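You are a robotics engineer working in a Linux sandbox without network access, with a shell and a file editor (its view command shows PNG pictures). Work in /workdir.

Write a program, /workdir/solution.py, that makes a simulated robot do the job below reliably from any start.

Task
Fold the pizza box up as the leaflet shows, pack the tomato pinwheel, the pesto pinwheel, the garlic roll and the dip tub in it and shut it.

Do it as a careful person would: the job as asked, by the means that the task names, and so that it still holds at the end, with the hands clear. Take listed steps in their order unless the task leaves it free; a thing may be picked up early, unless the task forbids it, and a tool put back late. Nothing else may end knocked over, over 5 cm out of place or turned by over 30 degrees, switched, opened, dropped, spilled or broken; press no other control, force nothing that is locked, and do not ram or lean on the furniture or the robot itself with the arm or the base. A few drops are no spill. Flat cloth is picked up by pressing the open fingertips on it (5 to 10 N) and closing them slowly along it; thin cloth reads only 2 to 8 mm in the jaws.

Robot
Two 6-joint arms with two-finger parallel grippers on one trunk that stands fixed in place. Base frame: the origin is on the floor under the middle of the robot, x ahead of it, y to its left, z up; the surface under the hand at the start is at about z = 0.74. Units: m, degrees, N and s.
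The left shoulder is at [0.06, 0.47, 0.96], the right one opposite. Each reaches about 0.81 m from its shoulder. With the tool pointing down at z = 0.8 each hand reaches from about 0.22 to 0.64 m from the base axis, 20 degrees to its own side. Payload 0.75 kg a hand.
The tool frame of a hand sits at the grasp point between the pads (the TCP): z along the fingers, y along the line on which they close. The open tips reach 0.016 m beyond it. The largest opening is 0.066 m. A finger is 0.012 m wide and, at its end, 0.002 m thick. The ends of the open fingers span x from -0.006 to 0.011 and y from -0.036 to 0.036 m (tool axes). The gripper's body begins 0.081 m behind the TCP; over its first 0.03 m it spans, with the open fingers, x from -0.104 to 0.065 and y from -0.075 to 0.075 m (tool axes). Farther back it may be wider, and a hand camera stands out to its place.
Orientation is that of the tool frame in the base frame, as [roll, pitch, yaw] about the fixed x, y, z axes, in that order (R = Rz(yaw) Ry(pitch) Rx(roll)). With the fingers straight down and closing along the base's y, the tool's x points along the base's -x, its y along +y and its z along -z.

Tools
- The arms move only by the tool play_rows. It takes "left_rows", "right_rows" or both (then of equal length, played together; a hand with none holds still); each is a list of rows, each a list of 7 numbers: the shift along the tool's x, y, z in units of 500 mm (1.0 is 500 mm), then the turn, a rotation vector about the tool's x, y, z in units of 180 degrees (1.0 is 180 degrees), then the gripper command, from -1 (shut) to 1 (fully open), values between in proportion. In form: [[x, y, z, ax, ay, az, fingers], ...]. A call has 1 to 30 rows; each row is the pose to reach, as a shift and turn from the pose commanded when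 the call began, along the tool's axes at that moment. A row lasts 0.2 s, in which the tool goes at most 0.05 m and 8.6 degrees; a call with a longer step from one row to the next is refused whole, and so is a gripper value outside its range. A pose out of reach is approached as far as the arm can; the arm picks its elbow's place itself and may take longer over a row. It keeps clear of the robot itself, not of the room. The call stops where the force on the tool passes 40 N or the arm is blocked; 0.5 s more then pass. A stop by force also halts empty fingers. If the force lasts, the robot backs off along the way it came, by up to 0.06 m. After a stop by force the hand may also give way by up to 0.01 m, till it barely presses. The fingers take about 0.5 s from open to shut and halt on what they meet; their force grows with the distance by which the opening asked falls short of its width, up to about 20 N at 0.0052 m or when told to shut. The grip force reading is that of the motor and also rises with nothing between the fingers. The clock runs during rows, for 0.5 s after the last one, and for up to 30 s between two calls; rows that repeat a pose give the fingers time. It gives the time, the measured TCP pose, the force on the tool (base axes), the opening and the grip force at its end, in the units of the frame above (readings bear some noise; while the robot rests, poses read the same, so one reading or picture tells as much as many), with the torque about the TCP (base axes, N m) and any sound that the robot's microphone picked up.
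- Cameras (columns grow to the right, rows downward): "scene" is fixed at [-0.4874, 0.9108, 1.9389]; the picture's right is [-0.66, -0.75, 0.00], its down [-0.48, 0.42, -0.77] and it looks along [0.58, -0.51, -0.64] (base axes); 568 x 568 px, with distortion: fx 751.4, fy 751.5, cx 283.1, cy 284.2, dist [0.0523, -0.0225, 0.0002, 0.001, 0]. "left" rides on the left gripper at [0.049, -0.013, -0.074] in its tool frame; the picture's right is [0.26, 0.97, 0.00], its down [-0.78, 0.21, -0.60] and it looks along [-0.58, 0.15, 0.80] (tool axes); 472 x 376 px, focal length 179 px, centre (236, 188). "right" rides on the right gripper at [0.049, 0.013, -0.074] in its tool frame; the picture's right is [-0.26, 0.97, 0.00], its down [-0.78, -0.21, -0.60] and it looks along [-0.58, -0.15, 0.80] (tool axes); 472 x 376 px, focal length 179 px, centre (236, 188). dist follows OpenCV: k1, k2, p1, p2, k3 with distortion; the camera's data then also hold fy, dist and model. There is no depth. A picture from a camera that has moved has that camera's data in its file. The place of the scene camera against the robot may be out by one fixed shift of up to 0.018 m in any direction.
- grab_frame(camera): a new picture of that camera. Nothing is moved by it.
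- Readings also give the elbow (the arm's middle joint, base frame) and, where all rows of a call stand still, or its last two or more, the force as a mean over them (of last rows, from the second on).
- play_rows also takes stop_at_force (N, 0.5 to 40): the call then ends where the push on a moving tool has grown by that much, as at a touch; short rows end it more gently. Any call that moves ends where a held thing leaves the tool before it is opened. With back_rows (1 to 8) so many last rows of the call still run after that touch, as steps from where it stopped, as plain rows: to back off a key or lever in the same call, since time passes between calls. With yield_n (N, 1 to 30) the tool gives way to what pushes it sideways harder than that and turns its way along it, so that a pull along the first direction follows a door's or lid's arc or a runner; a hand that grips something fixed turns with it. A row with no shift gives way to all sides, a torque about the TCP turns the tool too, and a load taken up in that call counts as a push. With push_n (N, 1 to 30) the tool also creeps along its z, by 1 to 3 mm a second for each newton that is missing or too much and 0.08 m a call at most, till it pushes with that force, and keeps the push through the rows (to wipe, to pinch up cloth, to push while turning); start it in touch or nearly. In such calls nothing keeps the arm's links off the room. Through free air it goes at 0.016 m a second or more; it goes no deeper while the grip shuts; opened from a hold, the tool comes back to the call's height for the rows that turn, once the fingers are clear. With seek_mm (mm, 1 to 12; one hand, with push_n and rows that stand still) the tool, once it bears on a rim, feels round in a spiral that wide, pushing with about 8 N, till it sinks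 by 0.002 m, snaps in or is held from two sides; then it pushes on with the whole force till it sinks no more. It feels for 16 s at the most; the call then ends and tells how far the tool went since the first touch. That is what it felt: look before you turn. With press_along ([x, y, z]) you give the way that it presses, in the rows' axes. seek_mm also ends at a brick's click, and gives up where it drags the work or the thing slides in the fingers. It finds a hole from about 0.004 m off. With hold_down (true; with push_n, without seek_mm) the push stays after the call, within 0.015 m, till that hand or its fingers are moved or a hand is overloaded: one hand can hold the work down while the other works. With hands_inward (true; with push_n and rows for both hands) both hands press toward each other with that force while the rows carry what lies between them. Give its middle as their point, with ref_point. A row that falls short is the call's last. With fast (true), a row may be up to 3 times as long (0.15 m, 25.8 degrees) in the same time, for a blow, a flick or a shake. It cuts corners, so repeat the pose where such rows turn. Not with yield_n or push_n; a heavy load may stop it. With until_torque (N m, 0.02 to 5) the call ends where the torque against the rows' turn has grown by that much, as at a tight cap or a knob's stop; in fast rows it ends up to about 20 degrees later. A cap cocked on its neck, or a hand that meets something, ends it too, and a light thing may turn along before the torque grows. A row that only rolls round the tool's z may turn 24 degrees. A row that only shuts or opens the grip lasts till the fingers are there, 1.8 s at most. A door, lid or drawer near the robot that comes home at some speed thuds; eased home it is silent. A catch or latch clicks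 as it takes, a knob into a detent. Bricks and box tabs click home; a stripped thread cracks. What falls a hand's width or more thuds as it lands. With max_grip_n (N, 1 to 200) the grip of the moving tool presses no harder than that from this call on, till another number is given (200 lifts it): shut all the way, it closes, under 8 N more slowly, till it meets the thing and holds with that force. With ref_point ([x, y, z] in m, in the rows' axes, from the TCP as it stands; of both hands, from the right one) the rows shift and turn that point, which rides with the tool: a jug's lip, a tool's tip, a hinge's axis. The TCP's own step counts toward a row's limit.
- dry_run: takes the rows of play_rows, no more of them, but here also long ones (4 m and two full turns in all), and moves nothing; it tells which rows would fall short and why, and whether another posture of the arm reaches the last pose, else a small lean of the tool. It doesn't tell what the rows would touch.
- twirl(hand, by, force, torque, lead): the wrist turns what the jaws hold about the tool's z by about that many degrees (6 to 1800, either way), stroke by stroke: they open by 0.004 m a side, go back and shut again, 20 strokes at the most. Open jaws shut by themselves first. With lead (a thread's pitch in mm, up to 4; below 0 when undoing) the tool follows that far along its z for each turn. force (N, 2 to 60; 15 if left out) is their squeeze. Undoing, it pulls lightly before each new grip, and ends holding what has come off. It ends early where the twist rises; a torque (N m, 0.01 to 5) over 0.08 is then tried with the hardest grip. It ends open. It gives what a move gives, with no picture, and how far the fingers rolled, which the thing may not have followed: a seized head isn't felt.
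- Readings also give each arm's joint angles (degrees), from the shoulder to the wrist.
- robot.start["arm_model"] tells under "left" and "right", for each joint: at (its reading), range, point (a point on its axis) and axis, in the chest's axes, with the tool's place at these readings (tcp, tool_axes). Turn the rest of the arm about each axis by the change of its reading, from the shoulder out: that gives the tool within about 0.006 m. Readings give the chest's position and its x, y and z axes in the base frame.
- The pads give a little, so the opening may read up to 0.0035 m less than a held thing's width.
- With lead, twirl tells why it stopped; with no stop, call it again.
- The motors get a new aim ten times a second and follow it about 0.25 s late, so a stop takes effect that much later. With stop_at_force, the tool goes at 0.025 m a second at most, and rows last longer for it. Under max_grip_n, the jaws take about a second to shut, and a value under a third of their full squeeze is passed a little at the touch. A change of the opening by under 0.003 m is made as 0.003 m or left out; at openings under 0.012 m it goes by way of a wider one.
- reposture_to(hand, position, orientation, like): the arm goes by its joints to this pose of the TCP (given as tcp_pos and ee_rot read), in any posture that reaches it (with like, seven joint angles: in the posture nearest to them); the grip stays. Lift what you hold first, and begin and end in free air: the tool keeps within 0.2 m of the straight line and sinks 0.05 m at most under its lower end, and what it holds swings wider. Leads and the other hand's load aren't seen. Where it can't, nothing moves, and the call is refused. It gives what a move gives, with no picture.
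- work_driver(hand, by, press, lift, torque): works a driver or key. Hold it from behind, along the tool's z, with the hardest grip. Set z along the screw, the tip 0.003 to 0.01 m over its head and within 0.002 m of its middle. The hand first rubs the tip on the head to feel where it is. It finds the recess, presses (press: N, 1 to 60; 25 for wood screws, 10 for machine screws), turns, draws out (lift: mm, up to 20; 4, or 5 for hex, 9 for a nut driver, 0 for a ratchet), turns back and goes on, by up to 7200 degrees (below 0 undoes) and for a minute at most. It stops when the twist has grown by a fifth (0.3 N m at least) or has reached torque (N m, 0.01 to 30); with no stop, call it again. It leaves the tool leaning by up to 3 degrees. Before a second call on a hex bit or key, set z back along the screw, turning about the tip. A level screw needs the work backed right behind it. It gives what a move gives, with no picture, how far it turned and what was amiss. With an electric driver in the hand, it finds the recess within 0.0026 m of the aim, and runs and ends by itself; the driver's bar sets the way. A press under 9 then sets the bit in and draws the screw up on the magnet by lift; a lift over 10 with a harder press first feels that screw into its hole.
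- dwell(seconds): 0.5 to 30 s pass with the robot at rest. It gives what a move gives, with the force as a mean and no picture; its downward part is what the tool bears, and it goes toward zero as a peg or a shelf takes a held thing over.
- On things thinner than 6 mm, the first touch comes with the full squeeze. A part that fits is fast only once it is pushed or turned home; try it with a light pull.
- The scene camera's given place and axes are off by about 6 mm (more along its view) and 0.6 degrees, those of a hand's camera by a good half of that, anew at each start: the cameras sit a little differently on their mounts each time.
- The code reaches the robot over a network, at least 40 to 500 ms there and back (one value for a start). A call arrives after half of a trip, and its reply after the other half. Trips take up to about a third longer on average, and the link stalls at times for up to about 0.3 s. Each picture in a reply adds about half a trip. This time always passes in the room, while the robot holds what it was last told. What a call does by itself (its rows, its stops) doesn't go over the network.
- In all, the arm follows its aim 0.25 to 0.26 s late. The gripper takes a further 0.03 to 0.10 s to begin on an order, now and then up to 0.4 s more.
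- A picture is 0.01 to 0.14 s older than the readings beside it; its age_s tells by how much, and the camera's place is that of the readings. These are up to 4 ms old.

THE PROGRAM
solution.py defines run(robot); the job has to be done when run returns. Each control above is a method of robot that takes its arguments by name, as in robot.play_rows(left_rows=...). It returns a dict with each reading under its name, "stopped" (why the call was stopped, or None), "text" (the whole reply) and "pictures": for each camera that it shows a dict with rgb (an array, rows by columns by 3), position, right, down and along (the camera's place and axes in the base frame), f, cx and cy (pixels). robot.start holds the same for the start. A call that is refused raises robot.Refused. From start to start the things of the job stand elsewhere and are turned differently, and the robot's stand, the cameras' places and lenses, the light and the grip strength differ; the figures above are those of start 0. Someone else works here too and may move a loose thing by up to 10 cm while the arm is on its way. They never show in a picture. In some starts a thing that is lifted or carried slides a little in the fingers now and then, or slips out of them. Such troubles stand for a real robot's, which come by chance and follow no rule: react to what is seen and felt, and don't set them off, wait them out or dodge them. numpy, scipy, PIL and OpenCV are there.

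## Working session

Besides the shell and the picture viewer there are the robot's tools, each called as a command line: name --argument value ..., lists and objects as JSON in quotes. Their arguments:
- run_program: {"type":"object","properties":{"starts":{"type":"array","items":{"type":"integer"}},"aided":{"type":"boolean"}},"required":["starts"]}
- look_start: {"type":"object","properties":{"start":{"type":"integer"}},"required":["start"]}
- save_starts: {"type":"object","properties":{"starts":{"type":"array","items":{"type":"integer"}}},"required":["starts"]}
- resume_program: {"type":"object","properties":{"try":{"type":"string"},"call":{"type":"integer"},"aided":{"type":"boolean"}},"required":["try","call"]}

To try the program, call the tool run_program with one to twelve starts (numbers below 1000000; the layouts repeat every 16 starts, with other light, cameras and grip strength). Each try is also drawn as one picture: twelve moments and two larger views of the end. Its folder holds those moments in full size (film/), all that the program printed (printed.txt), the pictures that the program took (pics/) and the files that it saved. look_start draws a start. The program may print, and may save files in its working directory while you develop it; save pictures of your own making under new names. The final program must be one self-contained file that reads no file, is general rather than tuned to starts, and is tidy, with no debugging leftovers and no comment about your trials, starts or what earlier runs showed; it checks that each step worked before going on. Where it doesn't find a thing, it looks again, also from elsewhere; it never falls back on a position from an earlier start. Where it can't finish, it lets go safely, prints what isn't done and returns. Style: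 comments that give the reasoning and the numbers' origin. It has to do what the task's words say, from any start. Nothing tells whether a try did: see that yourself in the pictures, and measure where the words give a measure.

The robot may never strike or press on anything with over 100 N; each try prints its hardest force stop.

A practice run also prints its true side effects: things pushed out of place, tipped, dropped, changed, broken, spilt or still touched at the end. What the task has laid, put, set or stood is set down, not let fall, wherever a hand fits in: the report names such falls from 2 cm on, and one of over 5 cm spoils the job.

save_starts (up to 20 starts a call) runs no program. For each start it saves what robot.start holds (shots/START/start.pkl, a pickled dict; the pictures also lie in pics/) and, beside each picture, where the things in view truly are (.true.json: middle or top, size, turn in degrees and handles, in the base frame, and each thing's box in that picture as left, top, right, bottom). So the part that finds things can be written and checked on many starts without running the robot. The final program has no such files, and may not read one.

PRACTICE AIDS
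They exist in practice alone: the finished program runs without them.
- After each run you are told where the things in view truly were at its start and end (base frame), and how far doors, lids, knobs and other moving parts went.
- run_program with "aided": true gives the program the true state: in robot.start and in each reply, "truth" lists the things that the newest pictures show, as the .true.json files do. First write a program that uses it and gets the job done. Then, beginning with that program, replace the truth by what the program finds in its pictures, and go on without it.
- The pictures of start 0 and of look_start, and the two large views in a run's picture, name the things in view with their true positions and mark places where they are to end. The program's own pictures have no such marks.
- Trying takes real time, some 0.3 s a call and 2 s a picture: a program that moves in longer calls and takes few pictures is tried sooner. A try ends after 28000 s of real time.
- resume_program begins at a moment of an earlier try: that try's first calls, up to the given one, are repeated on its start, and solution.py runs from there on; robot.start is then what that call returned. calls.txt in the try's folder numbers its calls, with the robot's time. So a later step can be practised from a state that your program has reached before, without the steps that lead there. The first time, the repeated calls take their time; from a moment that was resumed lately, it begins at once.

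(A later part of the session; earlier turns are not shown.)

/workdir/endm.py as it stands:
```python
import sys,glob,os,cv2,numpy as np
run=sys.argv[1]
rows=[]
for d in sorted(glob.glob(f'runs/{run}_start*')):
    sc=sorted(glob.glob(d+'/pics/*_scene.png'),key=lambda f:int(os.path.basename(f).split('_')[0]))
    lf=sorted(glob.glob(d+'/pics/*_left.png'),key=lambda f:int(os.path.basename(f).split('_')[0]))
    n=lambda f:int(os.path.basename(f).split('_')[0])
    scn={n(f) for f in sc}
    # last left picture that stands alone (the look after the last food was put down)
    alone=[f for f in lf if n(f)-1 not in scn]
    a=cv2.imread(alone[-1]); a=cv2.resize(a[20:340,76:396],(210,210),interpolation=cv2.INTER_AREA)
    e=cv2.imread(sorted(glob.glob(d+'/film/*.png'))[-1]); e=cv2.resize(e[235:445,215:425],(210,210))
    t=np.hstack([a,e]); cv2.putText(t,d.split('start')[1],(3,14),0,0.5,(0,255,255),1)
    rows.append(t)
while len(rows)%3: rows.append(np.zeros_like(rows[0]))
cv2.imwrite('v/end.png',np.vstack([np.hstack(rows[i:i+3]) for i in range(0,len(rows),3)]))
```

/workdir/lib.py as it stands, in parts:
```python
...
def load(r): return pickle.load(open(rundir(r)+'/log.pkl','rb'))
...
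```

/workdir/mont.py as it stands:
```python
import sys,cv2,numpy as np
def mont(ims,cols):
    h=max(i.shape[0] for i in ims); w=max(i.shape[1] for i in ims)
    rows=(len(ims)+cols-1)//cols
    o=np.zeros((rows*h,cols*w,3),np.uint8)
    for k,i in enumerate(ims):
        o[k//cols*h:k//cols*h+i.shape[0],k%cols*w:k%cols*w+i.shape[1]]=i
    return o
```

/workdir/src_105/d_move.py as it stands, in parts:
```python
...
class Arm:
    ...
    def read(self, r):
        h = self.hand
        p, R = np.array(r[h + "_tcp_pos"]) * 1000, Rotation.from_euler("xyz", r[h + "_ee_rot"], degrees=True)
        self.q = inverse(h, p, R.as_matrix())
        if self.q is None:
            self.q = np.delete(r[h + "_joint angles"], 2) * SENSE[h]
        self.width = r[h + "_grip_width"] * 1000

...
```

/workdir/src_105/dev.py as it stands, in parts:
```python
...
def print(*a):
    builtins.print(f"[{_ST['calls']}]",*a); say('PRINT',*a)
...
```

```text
truly, at the end (base frame, m): pizza box middle [0.394, -0.032, 0.741], turned -175.0 degrees; serving board middle [0.508, 0.266, 0.746], turned -93.0 degrees; pizza box back wall middle [0.401, -0.119, 0.767], turned to 87.8 degrees (shut 90.0, open 0.0); pizza box wall top middle [0.388, 0.051, 0.792], turned to 89.0 degrees (shut 90.0, open 0.0); pizza box right lid wing middle [0.321, -0.042, 0.771], turned to 98.6 degrees (shut 90.0, open 0.0); pizza box front wall middle [0.387, 0.055, 0.767], turned to 89.4 degrees (shut 90.0, open 0.0); pizza box right side middle [0.313, -0.038, 0.767], turned to 89.4 degrees (shut 90.0, open 0.0); pizza box inner wall middle [0.388, 0.048, 0.767], turned to 90.2 degrees (shut 90.0, open 0.0); pizza box lid middle [0.395, -0.039, 0.79], turned to 93.0 degrees (shut 90.0, open 0.0); pizza box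 lid flap middle [0.388, 0.043, 0.769], turned to 86.7 degrees (shut 90.0, open 0.0)
truly, parts that move: pizza box right front ear turns from 90 (shut) to 0 (open) degrees: -0 at the start, -17.2 to 156.2 on the way, 89.6 at the end; pizza box right side turns from 90 (shut) to 0 (open) degrees: 0 at the start, -1.7 to 142.8 on the way, 89.4 at the end; pizza box front wall turns from 90 (shut) to 0 (open) degrees: -0 at the start, -0 to 90.8 on the way, 89.4 at the end; pizza box wall top turns from 90 (shut) to 0 (open) degrees: -0 at the start, -0 to 97.8 on the way, 89 at the end; pizza box inner wall turns from 90 (shut) to 0 (open) degrees: 0 at the start, 0 to 110.4 on the way, 90.2 at the end; pizza box right back ear turns from 90 (shut) to 0 (open) degrees: 0 at the start, -17.2 to 172 on the way, 92 at the end; pizza box back wall turns from 90 (shut) to 0 (open) degrees: -0 at the start, -1 to 90.7 on the way, 87.8 at the end; pizza box left front ear turns from 90 (shut) to 0 (open) degrees: -0 at the start, -10 to 145.1 on the way, 89.6 at the end
The box is folded, packed and shut.

start 1319: the program ran to its end; ended at 997 s after 422 calls; force stops 0; side effects: none; picture: runs/106_start1319/film.png
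truly, at the start (base frame, m): pizza box middle [0.43, -0.008, 0.741], turned 141.0 degrees; tomato pinwheel middle [0.336, 0.286, 0.764], turned -58.0 degrees; pizza box inside top [0.429, -0.01, 0.743], turned 141.0 degrees; pesto pinwheel middle [0.394, 0.352, 0.764], turned 72.0 degrees; garlic roll middle [0.456, 0.29, 0.767], turned -88.0 degrees; dip tub middle [0.512, 0.356, 0.767], turned -88.0 degrees; pizza box right back ear middle [0.277, -0.027, 0.741], turned to 0.0 degrees (shut 90.0, open 0.0); pizza box right side middle [0.348, 0.059, 0.741], turned to 0.0 degrees (shut 90.0, open 0.0); pizza box back wall middle [0.359, -0.095, 0.741], turned to -0.0 degrees (shut 90.0, open 0.0); pizza box right lid wing middle [0.215, -0.119, 0.741], turned to 0.0 degrees (shut 90.0, open 0.0); serving board middle [0.423, 0.321, 0.746], turned -88.0 degrees; pizza box lid middle [0.292, -0.177, 0.741], turned to -0.0 degrees (shut 90.0, open 0.0); pizza box right front ear middle [0.419, 0.146, 0.741], turned to -0.0 degrees (shut 90.0, open 0.0); pizza box front wall middle [0.501, 0.078, 0.741], turned to -0.0 degrees (shut 90.0, open 0.0); pizza box left back ear middle [0.442, -0.162, 0.741], turned to 0.0 degrees (shut 90.0, open 0.0); pizza box left side middle [0.513, -0.076, 0.741], turned to -0.0 degrees (shut 90.0, open 0.0)
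truly, at the end (base frame, m): pizza box middle [0.388, -0.021, 0.741], turned -176.0 degrees; serving board middle [0.423, 0.321, 0.746], turned -88.0 degrees; pizza box back wall middle [0.394, -0.108, 0.767], turned to 87.7 degrees (shut 90.0, open 0.0); pizza box wall top middle [0.382, 0.063, 0.792], turned to 89.2 degrees (shut 90.0, open 0.0); pizza box front wall middle [0.382, 0.066, 0.767], turned to 89.4 degrees (shut 90.0, open 0.0); pizza box inner wall middle [0.383, 0.059, 0.767], turned to 90.0 degrees (shut 90.0, open 0.0); pizza box lid flap middle [0.383, 0.054, 0.769], turned to 86.8 degrees (shut 90.0, open 0.0); pizza box right lid wing middle [0.314, -0.03, 0.771], turned to 98.3 degrees (shut 90.0, open 0.0); pizza box right side middle [0.306, -0.026, 0.767], turned to 89.4 degrees (shut 90.0, open 0.0); pizza box lid middle [0.389, -0.028, 0.791], turned to 93.0 degrees (shut 90.0, open 0.0)
truly, parts that move: pizza box right back ear turns from 90 (shut) to 0 (open) degrees: 0 at the start, -21 to 172 on the way, 91.2 at the end; pizza box right side turns from 90 (shut) to 0 (open) degrees: 0 at the start, -3.9 to 144.3 on the way, 89.4 at the end; pizza box back wall turns from 90 (shut) to 0 (open) degrees: -0 at the start, -1 to 90.7 on the way, 87.7 at the end; pizza box right lid wing turns from 90 (shut) to 0 (open) degrees: 0 at the start, 0 to 172 on the way, 98.3 at the end; pizza box lid turns from 90 (shut) to 0 (open) degrees: -0 at the start, -1.9 to 93 on the way, 93 at the end; pizza box right front ear turns from 90 (shut) to 0 (open) degrees: -0 at the start, -21 to 155.5 on the way, 89.6 at the end; pizza box front wall turns from 90 (shut) to 0 (open) degrees: -0 at the start, -0 to 91.1 on the way, 89.4 at the end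; pizza box left back ear turns from 90 (shut) to 0 (open) degrees: 0 at the start, -12.9 to 172 on the way, 90.5 at the end
The box is folded, packed and shut.

start 1320: the program ran to its end; ended at 842 s after 422 calls; force stops 0; side effects: none; picture: runs/106_start1320/film.png
truly, at the start (base frame, m): pizza box middle [0.45, -0.045, 0.741], turned 150.0 degrees; tomato pinwheel middle [0.393, 0.277, 0.764], turned -64.0 degrees; pizza box inside top [0.449, -0.047, 0.743], turned 150.0 degrees; pesto pinwheel middle [0.457, 0.337, 0.764], turned 66.0 degrees; garlic roll middle [0.513, 0.269, 0.767], turned -94.0 degrees; dip tub middle [0.575, 0.329, 0.767], turned -94.0 degrees; pizza box right side middle [0.358, 0.009, 0.741], turned to 0.0 degrees (shut 90.0, open 0.0); pizza box right back ear middle [0.302, -0.087, 0.741], turned to 0.0 degrees (shut 90.0, open 0.0); pizza box back wall middle [0.393, -0.142, 0.741], turned to -0.0 degrees (shut 90.0, open 0.0); pizza box right front ear middle [0.415, 0.106, 0.741], turned to -0.0 degrees (shut 90.0, open 0.0); pizza box right lid wing middle [0.255, -0.187, 0.741], turned to 0.0 degrees (shut 90.0, open 0.0); pizza box front wall middle [0.507, 0.051, 0.741], turned to -0.0 degrees (shut 90.0, open 0.0); pizza box lid middle [0.34, -0.233, 0.741], turned to 0.0 degrees (shut 90.0, open 0.0); pizza box left side middle [0.542, -0.099, 0.741], turned to -0.0 degrees (shut 90.0, open 0.0); pizza box left back ear middle [0.486, -0.195, 0.741], turned to 0.0 degrees (shut 90.0, open 0.0); pizza box wall top middle [0.521, 0.076, 0.741], turned to -0.0 degrees (shut 90.0, open 0.0)
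truly, at the end (base frame, m): pizza box middle [0.392, -0.017, 0.741], turned -175.0 degrees; serving board middle [0.483, 0.303, 0.746], turned -94.0 degrees; pizza box back wall middle [0.4, -0.104, 0.767], turned to 87.7 degrees (shut 90.0, open 0.0); pizza box wall top middle [0.384, 0.066, 0.792], turned to 90.1 degrees (shut 90.0, open 0.0); pizza box front wall middle [0.384, 0.069, 0.767], turned to 89.4 degrees (shut 90.0, open 0.0); pizza box inner wall middle [0.385, 0.062, 0.767], turned to 89.1 degrees (shut 90.0, open 0.0); pizza box lid flap middle [0.385, 0.058, 0.768], turned to 86.4 degrees (shut 90.0, open 0.0); pizza box right lid wing middle [0.318, -0.028, 0.771], turned to 96.3 degrees (shut 90.0, open 0.0); pizza box right side middle [0.311, -0.025, 0.767], turned to 89.5 degrees (shut 90.0, open 0.0); pizza box lid middle [0.393, -0.024, 0.79], turned to 93.4 degrees (shut 90.0, open 0.0)
truly, parts that move: pizza box right side turns from 90 (shut) to 0 (open) degrees: 0 at the start, -3.5 to 142.8 on the way, 89.5 at the end; pizza box right back ear turns from 90 (shut) to 0 (open) degrees: 0 at the start, -17.2 to 172 on the way, 91.1 at the end; pizza box back wall turns from 90 (shut) to 0 (open) degrees: -0 at the start, -0.8 to 90.6 on the way, 87.7 at the end; pizza box right front ear turns from 90 (shut) to 0 (open) degrees: -0 at the start, -17.3 to 156.6 on the way, 89.6 at the end; pizza box right lid wing turns from 90 (shut) to 0 (open) degrees: 0 at the start, 0 to 172 on the way, 96.3 at the end; pizza box front wall turns from 90 (shut) to 0 (open) degrees: -0 at the start, -0 to 90.7 on the way, 89.4 at the end; pizza box lid turns from 90 (shut) to 0 (open) degrees: 0 at the start, -1.7 to 93.4 on the way, 93.4 at the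 end; pizza box left side turns from 90 (shut) to 0 (open) degrees: -0 at the start, -0 to 139.6 on the way, 89.5 at the end
The box is folded, packed and shut.

start 1321: the program ran to its end; ended at 1012 s after 465 calls; force stops 0; side effects: none; picture: runs/106_start1321/film.png
truly, at the start (base frame, m): pizza box middle [0.394, -0.04, 0.741], turned 166.0 degrees; tomato pinwheel middle [0.487, 0.24, 0.764], turned -57.0 degrees; pizza box inside top [0.393, -0.042, 0.743], turned 166.0 degrees; pesto pinwheel middle [0.543, 0.307, 0.764], turned 73.0 degrees; garlic roll middle [0.607, 0.247, 0.767], turned -87.0 degrees; dip tub middle [0.661, 0.314, 0.767], turned -87.0 degrees; pizza box right side middle [0.29, -0.014, 0.741], turned to -0.0 degrees (shut 90.0, open 0.0); pizza box back wall middle [0.366, -0.148, 0.741], turned to -0.0 degrees (shut 90.0, open 0.0); pizza box right back ear middle [0.263, -0.122, 0.741], turned to 0.0 degrees (shut 90.0, open 0.0); pizza box front wall middle [0.421, 0.068, 0.741], turned to -0.0 degrees (shut 90.0, open 0.0); pizza box left side middle [0.497, -0.066, 0.741], turned to -0.0 degrees (shut 90.0, open 0.0); pizza box right front ear middle [0.318, 0.095, 0.741], turned to -0.0 degrees (shut 90.0, open 0.0); pizza box left back ear middle [0.469, -0.174, 0.741], turned to 0.0 degrees (shut 90.0, open 0.0); pizza box wall top middle [0.428, 0.096, 0.741], turned to -0.0 degrees (shut 90.0, open 0.0); pizza box lid middle [0.34, -0.251, 0.741], turned to -0.0 degrees (shut 90.0, open 0.0); pizza box right lid wing middle [0.246, -0.231, 0.741], turned to 0.0 degrees (shut 90.0, open 0.0)
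truly, at the end (base frame, m): pizza box middle [0.39, -0.032, 0.741], turned -175.0 degrees; tomato pinwheel middle [0.424, -0.065, 0.755], turned -69.0 degrees; pizza box inside top [0.39, -0.034, 0.743], turned -175.0 degrees; pesto pinwheel middle [0.362, -0.068, 0.755], turned 142.0 degrees; garlic roll middle [0.419, -0.006, 0.758], turned -105.0 degrees; dip tub middle [0.363, -0.013, 0.758], turned -113.0 degrees; pizza box lid flap middle [0.413, -0.307, 0.86], turned to 62.0 degrees (shut 90.0, open 0.0); pizza box right lid wing middle [0.332, -0.235, 0.821], turned to 97.0 degrees (shut 90.0, open 0.0); pizza box lid middle [0.407, -0.235, 0.803], turned to -1.4 degrees (shut 90.0, open 0.0); pizza box left lid wing middle [0.482, -0.223, 0.821], turned to 91.6 degrees (shut 90.0, open 0.0); pizza box right back ear middle [0.343, -0.118, 0.767], turned to 93.6 degrees (shut 90.0, open 0.0); pizza box back wall middle [0.399, -0.141, 0.754], turned to 28.6 degrees (shut 90.0, open 0.0); serving board middle [0.573, 0.277, 0.746], turned -87.0 degrees; pizza box left back ear middle [0.45, -0.109, 0.767], turned to 93.2 degrees (shut 90.0, open 0.0); pizza box wall top middle [0.383, 0.051, 0.792], turned to 90.1 degrees (shut 90.0, open 0.0); pizza box front wall middle [0.383, 0.054, 0.767], turned to 89.4 degrees (shut 90.0, open 0.0)
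truly, parts that move: pizza box right side turns from 90 (shut) to 0 (open) degrees: -0 at the start, -5 to 143.2 on the way, 89.2 at the end; pizza box back wall turns from 90 (shut) to 0 (open) degrees: -0 at the start, -1.6 to 70.6 on the way, 28.6 at the end; pizza box right back ear turns from 90 (shut) to 0 (open) degrees: 0 at the start, -18.4 to 172 on the way, 93.6 at the end; pizza box front wall turns from 90 (shut) to 0 (open) degrees: -0 at the start, -0 to 91.3 on the way, 89.4 at the end; pizza box left side turns from 90 (shut) to 0 (open) degrees: -0 at the start, -0 to 141.2 on the way, 89.2 at the end; pizza box right front ear turns from 90 (shut) to 0 (open) degrees: -0 at the start, -18.4 to 155.5 on the way, 89.6 at the end; pizza box left back ear turns from 90 (shut) to 0 (open) degrees: 0 at the start, -13.3 to 172 on the way, 93.2 at the end; pizza box wall top turns from 90 (shut) to 0 (open) degrees: -0 at the start, -0 to 96.9 on the way, 90.1 at the end
shutting the lid: the back doesn't rise
shutting the lid: the back doesn't rise
shutting the lid: the back doesn't rise
shutting the lid: the back doesn't rise
Not done: shutting the lid

start 1322: the program ran to its end; ended at 952 s after 411 calls; force stops 0; side effects: none; picture: runs/106_start1322/film.png
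truly, at the start (base frame, m): pizza box middle [0.412, -0.052, 0.741], turned -162.0 degrees; tomato pinwheel middle [0.396, 0.335, 0.764], turned -83.0 degrees; pizza box inside top [0.412, -0.053, 0.743], turned -162.0 degrees; pesto pinwheel middle [0.476, 0.371, 0.764], turned 47.0 degrees; garlic roll middle [0.507, 0.289, 0.767], turned -113.0 degrees; dip tub middle [0.585, 0.325, 0.767], turned -113.0 degrees; pizza box right side middle [0.31, -0.084, 0.741], turned to 0.0 degrees (shut 90.0, open 0.0); pizza box front wall middle [0.378, 0.055, 0.741], turned to -0.0 degrees (shut 90.0, open 0.0); pizza box right front ear middle [0.276, 0.023, 0.741], turned to -0.0 degrees (shut 90.0, open 0.0); pizza box wall top middle [0.369, 0.082, 0.741], turned to -0.0 degrees (shut 90.0, open 0.0); pizza box inner wall middle [0.361, 0.108, 0.741], turned to 0.0 degrees (shut 90.0, open 0.0); pizza box left side middle [0.513, -0.019, 0.741], turned to 0.0 degrees (shut 90.0, open 0.0); pizza box back wall middle [0.446, -0.158, 0.741], turned to -0.0 degrees (shut 90.0, open 0.0); pizza box right back ear middle [0.344, -0.19, 0.741], turned to 0.0 degrees (shut 90.0, open 0.0); pizza box left front ear middle [0.479, 0.088, 0.741], turned to -0.0 degrees (shut 90.0, open 0.0); pizza box left back ear middle [0.547, -0.125, 0.741], turned to 0.0 degrees (shut 90.0, open 0.0)
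truly, at the end (base frame, m): pizza box middle [0.398, -0.024, 0.741], turned -175.0 degrees; serving board middle [0.49, 0.33, 0.746], turned -113.0 degrees; pizza box back wall middle [0.405, -0.111, 0.767], turned to 87.9 degrees (shut 90.0, open 0.0); pizza box wall top middle [0.391, 0.06, 0.792], turned to 90.0 degrees (shut 90.0, open 0.0); pizza box front wall middle [0.391, 0.063, 0.767], turned to 89.4 degrees (shut 90.0, open 0.0); pizza box right lid wing middle [0.324, -0.033, 0.772], turned to 98.2 degrees (shut 90.0, open 0.0); pizza box lid flap middle [0.392, 0.051, 0.77], turned to 87.4 degrees (shut 90.0, open 0.0); pizza box right side middle [0.316, -0.03, 0.767], turned to 89.5 degrees (shut 90.0, open 0.0); pizza box lid middle [0.398, -0.03, 0.791], turned to 92.3 degrees (shut 90.0, open 0.0)
truly, parts that move: pizza box right side turns from 90 (shut) to 0 (open) degrees: 0 at the start, -4.8 to 141.9 on the way, 89.5 at the end; pizza box front wall turns from 90 (shut) to 0 (open) degrees: -0 at the start, -0 to 91.3 on the way, 89.4 at the end; pizza box right front ear turns from 90 (shut) to 0 (open) degrees: -0 at the start, -14.7 to 144.9 on the way, 89.6 at the end; pizza box wall top turns from 90 (shut) to 0 (open) degrees: -0 at the start, -0 to 97.6 on the way, 90 at the end; pizza box inner wall turns from 90 (shut) to 0 (open) degrees: 0 at the start, 0 to 112.2 on the way, 89.2 at the end; pizza box left side turns from 90 (shut) to 0 (open) degrees: 0 at the start, 0 to 139.2 on the way, 89.5 at the end; pizza box back wall turns from 90 (shut) to 0 (open) degrees: -0 at the start, -1.8 to 90.7 on the way, 87.9 at the end; pizza box right back ear turns from 90 (shut) to 0 (open) degrees: 0 at the start, -14.6 to 172 on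 the way, 93.3 at the end
The box is folded, packed and shut.

start 1323: the program ran to its end; ended at 894 s after 424 calls; force stops 0; side effects: none; picture: runs/106_start1323/film.png
truly, at the start (base frame, m): pizza box middle [0.499, -0.012, 0.741], turned 167.0 degrees; tomato pinwheel middle [0.391, 0.284, 0.764], turned -73.0 degrees; pizza box inside top [0.498, -0.014, 0.743], turned 167.0 degrees; pesto pinwheel middle [0.464, 0.333, 0.764], turned 57.0 degrees; garlic roll middle [0.508, 0.257, 0.767], turned -103.0 degrees; dip tub middle [0.579, 0.307, 0.767], turned -103.0 degrees; serving board middle [0.484, 0.296, 0.746], turned -103.0 degrees; pizza box right back ear middle [0.371, -0.098, 0.741], turned to 0.0 degrees (shut 90.0, open 0.0); pizza box right side middle [0.395, 0.011, 0.741], turned to 0.0 degrees (shut 90.0, open 0.0); pizza box right lid wing middle [0.356, -0.207, 0.741], turned to 0.0 degrees (shut 90.0, open 0.0); pizza box right front ear middle [0.419, 0.121, 0.741], turned to -0.0 degrees (shut 90.0, open 0.0); pizza box inner wall middle [0.535, 0.152, 0.741], turned to 0.0 degrees (shut 90.0, open 0.0); pizza box back wall middle [0.474, -0.121, 0.741], turned to -0.0 degrees (shut 90.0, open 0.0); pizza box wall top middle [0.529, 0.125, 0.741], turned to -0.0 degrees (shut 90.0, open 0.0); pizza box lid middle [0.451, -0.225, 0.741], turned to 0.0 degrees (shut 90.0, open 0.0); pizza box front wall middle [0.523, 0.097, 0.741], turned to -0.0 degrees (shut 90.0, open 0.0)
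truly, at the end (base frame, m): pizza box middle [0.391, -0.021, 0.741], turned -175.0 degrees; serving board middle [0.484, 0.296, 0.746], turned -103.0 degrees; pizza box back wall middle [0.399, -0.108, 0.767], turned to 87.8 degrees (shut 90.0, open 0.0); pizza box wall top middle [0.383, 0.062, 0.792], turned to 90.3 degrees (shut 90.0, open 0.0); pizza box front wall middle [0.382, 0.066, 0.767], turned to 89.4 degrees (shut 90.0, open 0.0); pizza box lid flap middle [0.384, 0.054, 0.771], turned to 87.4 degrees (shut 90.0, open 0.0); pizza box right lid wing middle [0.316, -0.031, 0.772], turned to 96.0 degrees (shut 90.0, open 0.0); pizza box right side middle [0.309, -0.029, 0.767], turned to 89.4 degrees (shut 90.0, open 0.0); pizza box lid middle [0.391, -0.028, 0.791], turned to 92.3 degrees (shut 90.0, open 0.0)
truly, parts that move: pizza box right back ear turns from 90 (shut) to 0 (open) degrees: 0 at the start, -17.2 to 172 on the way, 92.8 at the end; pizza box right side turns from 90 (shut) to 0 (open) degrees: 0 at the start, -2.6 to 142.9 on the way, 89.4 at the end; pizza box right lid wing turns from 90 (shut) to 0 (open) degrees: 0 at the start, 0 to 172 on the way, 96 at the end; pizza box right front ear turns from 90 (shut) to 0 (open) degrees: -0 at the start, -17.2 to 155.5 on the way, 89.6 at the end; pizza box inner wall turns from 90 (shut) to 0 (open) degrees: 0 at the start, 0 to 110.5 on the way, 88.9 at the end; pizza box back wall turns from 90 (shut) to 0 (open) degrees: -0 at the start, -0.8 to 90.6 on the way, 87.8 at the end; pizza box wall top turns from 90 (shut) to 0 (open) degrees: -0 at the start, -0 to 98 on the way, 90.3 at the end; pizza box lid turns from 90 (shut) to 0 (open) degrees: 0 at the start, -2.1 to 92.3 on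 the way, 92.3 at the end
The box is folded, packed and shut.
```

```bash
cd /workdir && python3 - <<'EOF'
s=open('endm.py').read()
s=s.replace("e=cv2.resize(e[235:445,215:425],(210,210))","""j=json.load(open(sc[-1][:-4]+'.json')); q=np.array([j['right'],j['down'],j['along']])@(np.array([.395,-.025,.77])-j['position']); u=(q[:2]/q[2]*j['f']+[j['cx'],j['cy']])*e.shape[1]/cv2.imread(sc[-1]).shape[1]; w=int(0.34*j['f']/q[2]); e=cv2.resize(cv2.getRectSubPix(e,(w,w),tuple(map(float,u))),(210,210))""").replace("import sys,","import json,sys,")
open('endm.py','w').write(s)
EOF
python3 endm.py 105
```

```text
(no output)
```

View /workdir/v/end.png

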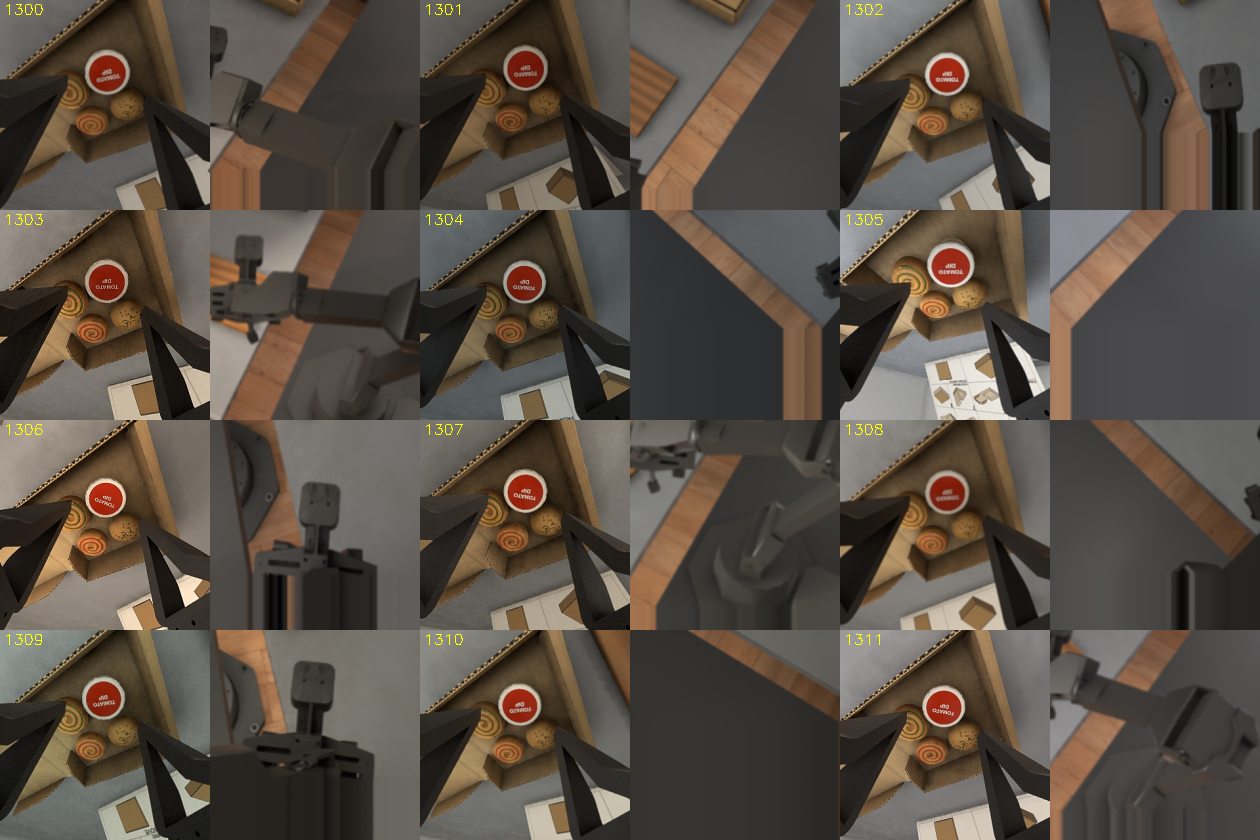

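View /workdir/runs/106_start1321/film.png

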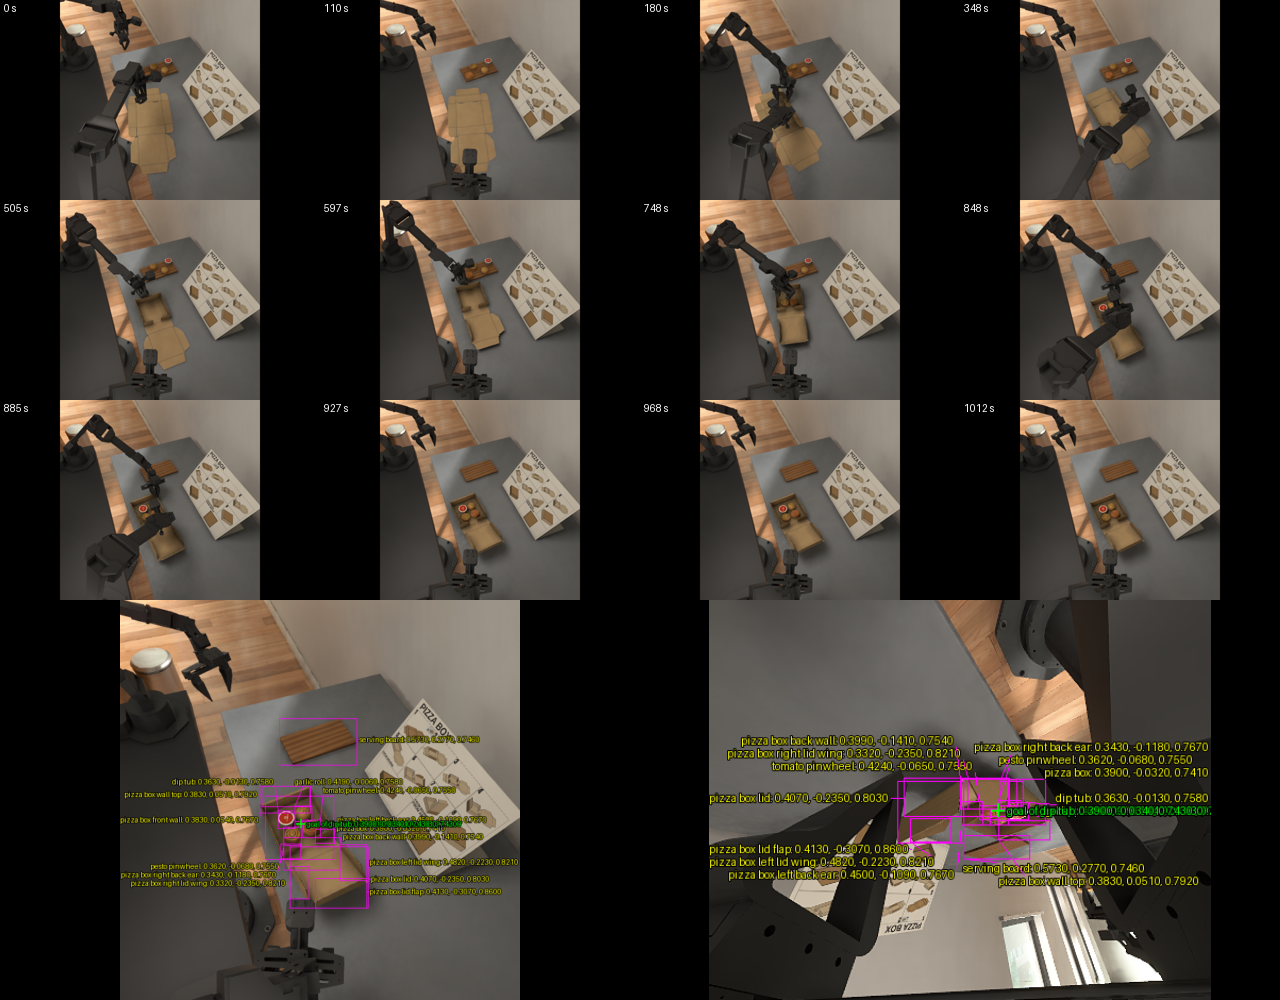

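```bash
cd /workdir && cat build.py; cat pv.py; cat src/dev.py; python3 -c "
import cv2,glob
print(cv2.imread(sorted(glob.glob('runs/106_start1321/film/*'))[-1]).shape)"; sed -n '370,470p' runs/106_start1321/calls.txt | cut -c1-140
```

```text
#!/usr/bin/env python3
"""build.py final | build.py [stop=TITLE] [RUN CHECKPOINT]"""
import sys,glob,pickle,base64,zlib
s='\n\n'.join(open(f).read().strip('\n')+'\n' for f in sorted(glob.glob('src/[a-y]_*.py')))
args=[a for a in sys.argv[1:] if not a.startswith('stop=')]; stop=next((a[5:] for a in sys.argv if a.startswith('stop=')),None)
if args!=['final']:
    res=None
    if args:
        run=glob.glob(f'runs/{args[0]}*')[0]; ck=pickle.load(open(run+'/ck.pkl','rb'))
        name=next(k for k in ck if args[1] in k); n,st=ck[name]
        res=(n,base64.b64encode(zlib.compress(st)).decode(),name); print('resume',run,n,name)
    s+=f'RESUME={res!r}\nSTOP={stop!r}\n'+open('src/dev.py').read()
compile(s,'solution.py','exec'); open('solution.py','w').write(s)
"pv.py RUN call... : the program's pictures at these calls"
import sys,pickle,glob,cv2,numpy as np
from mont import mont
L={e['call']:e for e in pickle.load(open(glob.glob(f'runs/{sys.argv[1]}*')[0]+'/log.pkl','rb'))}
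ims=[]
for c in map(int,sys.argv[2:]):
    e=L[c]
    if 'jpg' not in e: print(c,'no picture'); continue
    im=cv2.imdecode(e['jpg'],1)[...,::-1].copy()
    if im.shape[0]>500: im=cv2.resize(im[60:360,150:527],(472,376))
    cv2.putText(im,str(c),(5,20),0,0.7,(0,255,255),2); ims.append(im)
cv2.imwrite('v/pv.png',mont(ims,min(3,len(ims))))
# ---- dev helpers
import pickle, base64, time, traceback, zlib, inspect, builtins
np.set_printoptions(precision=1, suppress=True, linewidth=220)
_LOG=[]; _TXT=open('log.txt','w'); _ST={'calls':0,'truth':{}, 'ck':{}, 'last':{}}
SHORT={'right side':'near','left side':'far','right front ear':'near front ear','left front ear':'far front ear','right back ear':'near back ear','left back ear':'far back ear','front wall':'front','wall top':'top','inner wall':'inner','back wall':'back','lid':'lid','lid flap':'flap','right lid wing':'near wing','left lid wing':'far wing'}
ABBR={'near front ear':'nfe','far front ear':'ffe','near back ear':'nbe','far back ear':'fbe','near wing':'nw','far wing':'fw'}
def say(*a):
    builtins.print(f"[{_ST['calls']}]",*[round(float(x),1) if isinstance(x,(float,np.floating)) else x for x in a],file=_TXT,flush=True)
def print(*a):
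    builtins.print(f"[{_ST['calls']}]",*a); say('PRINT',*a)
def changes():
    T,L,o=_ST['truth'],_ST['last'],[]
    for n,t in T.items():
        if n in NAMES and 'now' in t:
            if abs(t['now']-L.get(n,0))>2.5: L[n]=t['now']; o.append(f"{ABBR.get(n,n)}={t['now']:.0f}")
        elif n=='pizza box' or n in FOOD:
            p=np.r_[np.array(t['centre'])*1000,wrap(t.get('yaw',0)+180)*(n=='pizza box')]
            if abs(p-L.get(n,0)).max()>3: L[n]=p; o.append(f"{n[:5]}={np.round(p).astype(int).tolist()}".replace(' ',''))
    return ' '.join(o)
class Spy:
    def __init__(s,r):
        s.r=r; s.start=r.start; s.Refused=r.Refused; s.note(r.start)
    def note(s,d):
        for t in d.get('truth',[]) or []:
            n=t['name'].replace('pizza box ',''); t=dict(t); t['call']=_ST['calls']; _ST['truth'][SHORT.get(n,n)]=t
    def __getattr__(s,n):
        def f(**k):
            d=getattr(s.r,n)(**k); _ST['calls']+=1; s.note(d)
            e={a:b for a,b in d.items() if a not in('pictures','text')}; e['fn']=n; e['call']=_ST['calls']
            e['pictures']={c:{a:b for a,b in p.items() if a!='rgb'} for c,p in d.get('pictures',{}).items()}
            rig=_ST.get('rig')
            if rig: e['x']=rig.est.x.copy(); e['arm']={h:(a.goal.copy(),a.way.copy(),a.sent,a.q.copy(),a.gap) for h,a in rig.arm.items()}
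            if n=='grab_frame' and rig: e['C']=rig.est.C.astype(np.float64); e['jpg']=cv2.imencode('.png',d['pictures'][k['camera']]['rgb'])[1]
            _LOG.append(e)
            ex=[l for l in d.get('text','').split('\n') if l and not l.startswith(('left','right','time','chest','taken','stops so far'))]
            fr=[]; f_=inspect.currentframe().f_back
            while f_ and f_.f_code.co_name not in('attempt','run'):
                if f_.f_code.co_name not in('play','move','slide','travel','go','look','<listcomp>','<lambda>'): fr.append(f_.f_code.co_name)
                f_=f_.f_back
            ch=changes(); hands=[h for h in HANDS if h+'_rows' in k]
            if n!='grab_frame' or ch: say('<'.join(fr[:2]),*[f"{h[0]}{len(k[h+'_rows'])} w={d[h+'_grip_width']*1000:.1f} F={norm(d[h+'_force']):.0f}" for h in hands],ch,*(['!!',d.get('stopped'),ex] if d.get('stopped') or ex else []),d.get('heard') or '')
            return d
        return f
def cmp(rig):
    e=rig.est; T=_ST['truth']; A=e.angles()
    d=e.x[BOX_AT:BOX_AT+4][[0,1,3]]
    if 'pizza box' not in T: return f'est {d} '+' '.join(f'{ABBR.get(n,n)}={a:.0f}' for n,a in A.items() if abs(a)>2)
    b=T['pizza box']; t=np.r_[np.array(b['centre'][:2])*1000,wrap(b['yaw']+180)]
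    return f'est {d} err {d-t} '+' '.join(f"{ABBR.get(n,n)}={A[n]:.0f}/{T[n]['now']:.0f}" for n in NAMES if n in T and 'now' in T[n] and abs(A[n]-T[n]['now'])>3)
def checkpoint(rig,name):
    _ST['ck'][name]=(_ST['calls'],pickle.dumps({k:v for k,v in vars(rig).items() if k not in('arm','est','robot','reply','shape')}|{'arm':{h:{k:v for k,v in vars(a).items() if k!='est'} for h,a in rig.arm.items()},'est':vars(rig.est)}))
    T=_ST['truth']
    say('== done',name,'t',rig.reply.get('time'),' '.join(f"{ABBR.get(n,n)}={T[n]['now']:.0f}" for n in NAMES if n in T and abs(T[n].get('now',0))>2))
def restore(rig):
    _ST['calls']=RESUME[0]; S=pickle.loads(zlib.decompress(base64.b64decode(RESUME[1])))
    vars(rig.est).update(S.pop('est'))
    for h,a in S.pop('arm').items(): vars(rig.arm[h]).update({'adrift':False}|a)
    vars(rig).update(S); rig.reply=rig.robot.start
class Halt(BaseException): pass
_Job=Job
class Job(_Job):
    def __init__(s,robot):
        super().__init__(robot); _ST['rig']=s
        if RESUME: restore(s)
    def steps(s):
        L=list(super().steps())
        return L[[t for t,_ in L].index(RESUME[2])+1:] if RESUME else L
    def attempt(s,title,step):
        ok=super().attempt(title,step)
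        if ok: checkpoint(s,title)
        if STOP and STOP in title: raise Halt
        return ok
    def survey(s,*o):
        t=time.process_time(); r=super().survey(*o); say('   survey',cmp(s),f'{time.process_time()-t:.1f}s'); return r
    def find_blank(s,again):
        super().find_blank(again); say('   found',cmp(s),s.est.x[:34])
    def see_food(s,cam,name,*a):
        p=super().see_food(cam,name,*a); T=_ST['truth'].get(name)
        say('   food',name,p,'err',None if p is None or not T else p[:2]-np.array(T['centre'][:2])*1000); return p
_run=run
def run(robot):
    try: _run(Spy(robot))
    except Halt: pass
    except Exception: say('\n'.join(l for l in traceback.format_exc().split('\n') if not l.strip().startswith(('~','^')))[-1200:]); builtins.print('CRASH')
    finally: pickle.dump(_LOG,open('log.pkl','wb')); pickle.dump(_ST['ck'],open('ck.pkl','wb'))
(400, 640, 3)
370 821.3 s play_rows
371 825.5 s play_rows
372 825.7 s grab_frame
373 826.0 s grab_frame
374 826.3 s grab_frame
375 830.5 s play_rows
376 833.3 s play_rows
377 836.9 s play_rows
378 837.1 s grab_frame
379 837.5 s grab_frame
380 837.8 s grab_frame
381 841.4 s play_rows
382 848.0 s play_rows
383 848.2 s grab_frame
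384 848.5 s grab_frame
385 848.9 s grab_frame
386 853.1 s play_rows
387 855.1 s play_rows
388 858.9 s play_rows
389 863.9 s play_rows
390 864.1 s grab_frame
391 864.5 s grab_frame
392 864.8 s grab_frame
393 866.0 s grab_frame
394 866.4 s grab_frame
395 866.7 s grab_frame
396 872.9 s play_rows
397 873.1 s grab_frame
398 873.4 s grab_frame
399 873.8 s grab_frame
400 878.2 s play_rows
401 879.5 s play_rows
402 880.7 s play_rows
403 884.9 s play_rows
404 885.1 s grab_frame
405 885.4 s grab_frame
406 885.7 s grab_frame
407 890.0 s play_rows
408 892.8 s play_rows
409 898.0 s play_rows
410 898.2 s grab_frame
411 898.5 s grab_frame
412 898.8 s grab_frame
413 902.4 s play_rows
414 909.2 s play_rows
415 909.4 s grab_frame
416 909.8 s grab_frame
417 910.1 s grab_frame
418 914.6 s play_rows
419 916.1 s play_rows
420 919.9 s play_rows
421 924.8 s play_rows
422 925.0 s grab_frame
423 925.3 s grab_frame
424 925.6 s grab_frame
425 926.9 s grab_frame
426 927.2 s grab_frame
427 927.6 s grab_frame
428 933.8 s play_rows
429 934.0 s grab_frame
430 934.4 s grab_frame
431 934.7 s grab_frame
432 939.2 s play_rows
433 940.3 s play_rows
434 941.5 s play_rows
435 946.5 s play_rows
436 952.2 s play_rows
437 952.5 s grab_frame
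438 952.9 s grab_frame
439 953.2 s grab_frame
440 957.6 s play_rows
441 959.4 s play_rows
442 963.2 s play_rows
443 968.3 s play_rows
444 968.5 s grab_frame
445 968.8 s grab_frame
446 969.2 s grab_frame
447 970.4 s grab_frame
448 970.8 s grab_frame
449 971.1 s grab_frame
450 977.5 s play_rows
451 977.7 s grab_frame
452 978.1 s grab_frame
453 978.4 s grab_frame
454 982.5 s play_rows
455 983.6 s play_rows
456 984.7 s play_rows
457 989.7 s play_rows
458 995.5 s play_rows
459 995.7 s grab_frame
460 996.0 s grab_frame
461 996.3 s grab_frame
462 1000.7 s play_rows
463 1002.9 s play_rows
464 1006.8 s play_rows
465 1011.6 s play_rows
```

```bash
cd /workdir && ls runs/106_start1321/pics | grep png | tail -60 | tr '\n' ' '; cat > pp.py <<'EOF'
"pp.py RUNDIR n... : saved pictures of a final-build run"
import sys,glob,cv2,numpy as np
from mont import mont
d=glob.glob(f'runs/{sys.argv[1]}*')[0]
ims=[]
for c in sys.argv[2:]:
    f=glob.glob(f'{d}/pics/{int(c):03d}_*.png')
    if not f: print(c,'none'); continue
    im=cv2.imread(f[0])
    if im.shape[0]>500: im=cv2.resize(im[190:490,60:437],(472,376))
    cv2.putText(im,c,(5,20),0,0.7,(0,255,255),2); ims.append(im)
cv2.imwrite('v/pv.png',mont(ims,min(3,len(ims))))
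EOF
python3 pp.py 106_start1321 378 379 380 383 384 385 415 416 417
```

```text
382_left.png 383_right.png 385_left.png 387_left.png 389_left.png 396_left.png 398_scene.png 399_left.png 400_right.png 405_scene.png 406_left.png 407_right.png 411_scene.png 412_left.png 413_right.png 416_scene.png 417_left.png 418_right.png 423_scene.png 424_left.png 425_right.png 426_scene.png 427_left.png 428_right.png 430_scene.png 431_left.png 432_right.png 437_scene.png 438_left.png 439_right.png 443_scene.png 444_left.png 445_right.png 448_scene.png 449_left.png 450_right.png 455_scene.png 456_left.png 457_right.png 458_scene.png 459_left.png 460_right.png 462_scene.png 463_left.png 464_right.png 470_scene.png 471_left.png 472_right.png 477_scene.png 478_left.png 479_right.png 480_scene.png 481_left.png 482_right.png 484_scene.png 485_left.png 486_right.png 492_scene.png 493_left.png 494_right.png 378 none
379 none
384 none
415 none
```

View /workdir/v/pv.png

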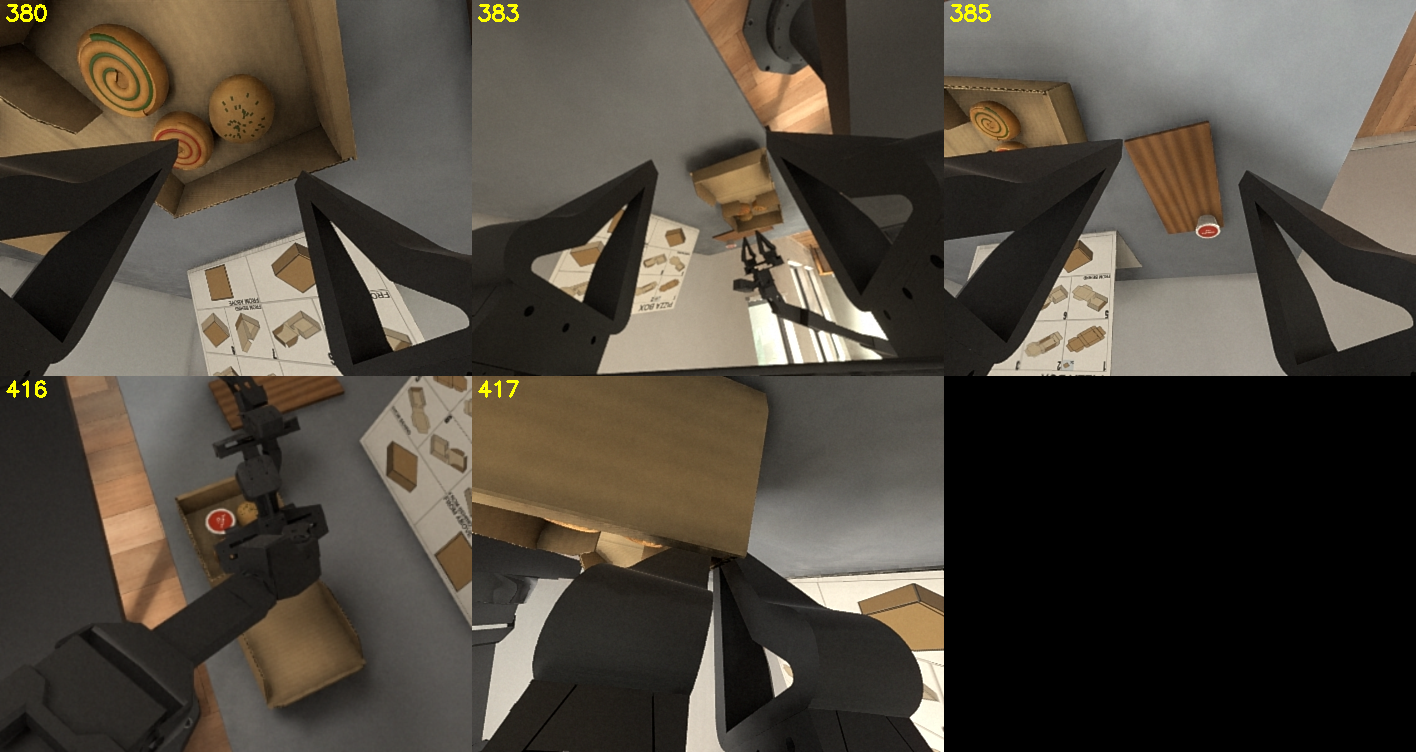

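```bash
cd /workdir && python3 pp.py 106_start1321 411 412 413 443 444 445 448 449 450
```

```text
(no output)
```

View /workdir/v/pv.png

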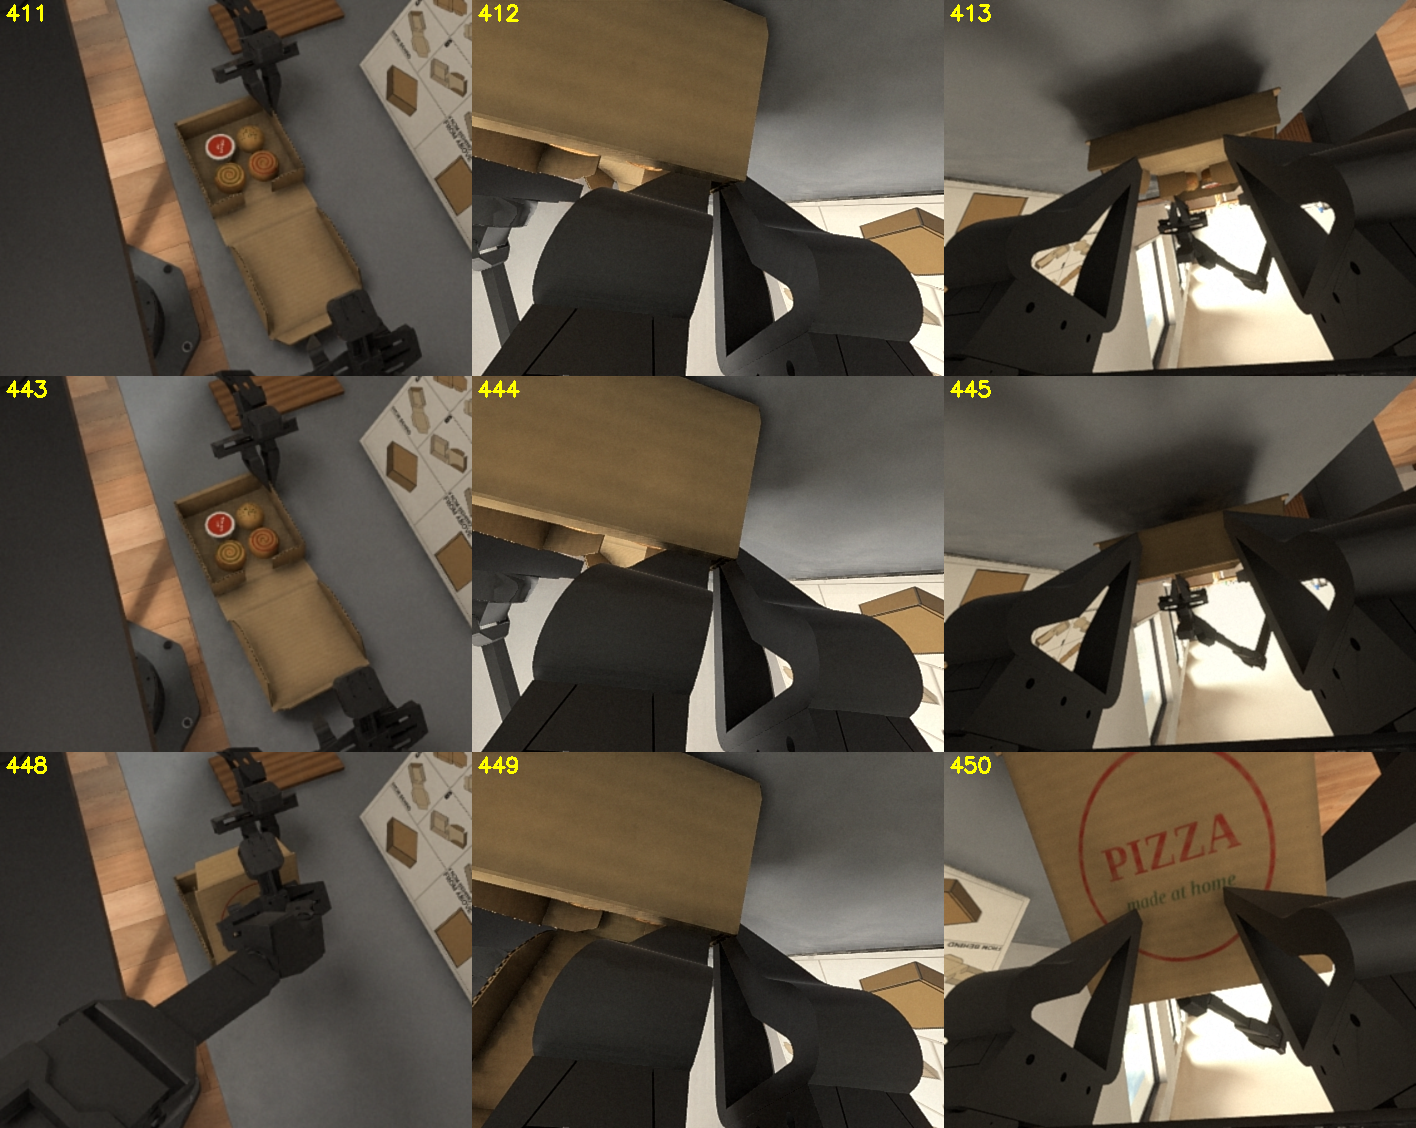

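```bash
cd /workdir && python3 build.py && cat sm.sh lg.sh
```

```text
#!/bin/bash
# summary of a run: troubles, stops and the last state
for d in runs/$1*; do echo "== $d $(grep -c . $d/calls.txt) calls"; grep -E 'PRINT|Error|passed its limit|out of reach' $d/log.txt | grep -v '!!' | cut -c1-130; grep '== done' $d/log.txt | tail -1 | cut -c1-200; done
#!/bin/bash
# lg.sh run from to [width]
awk -F'[][]' -v a=$2 -v b=$3 '$2>=a && $2<=b' runs/$1*/log.txt | grep -v -E '^\[[0-9]+\] (park|lift|settle|anchor|withdraw|find_blank)[^=]*(=[^=]*=[^=]*)?$' | sed -e 's/ the commanded pose.*//' -e 's/ [0-9.]*s$//' -e 's/tomat=[^ ]* //; s/pesto=[^ ]* //; s/garli=[^ ]* //; s/dipt=[^ ]* //' | cut -c1-${4:-150}
```

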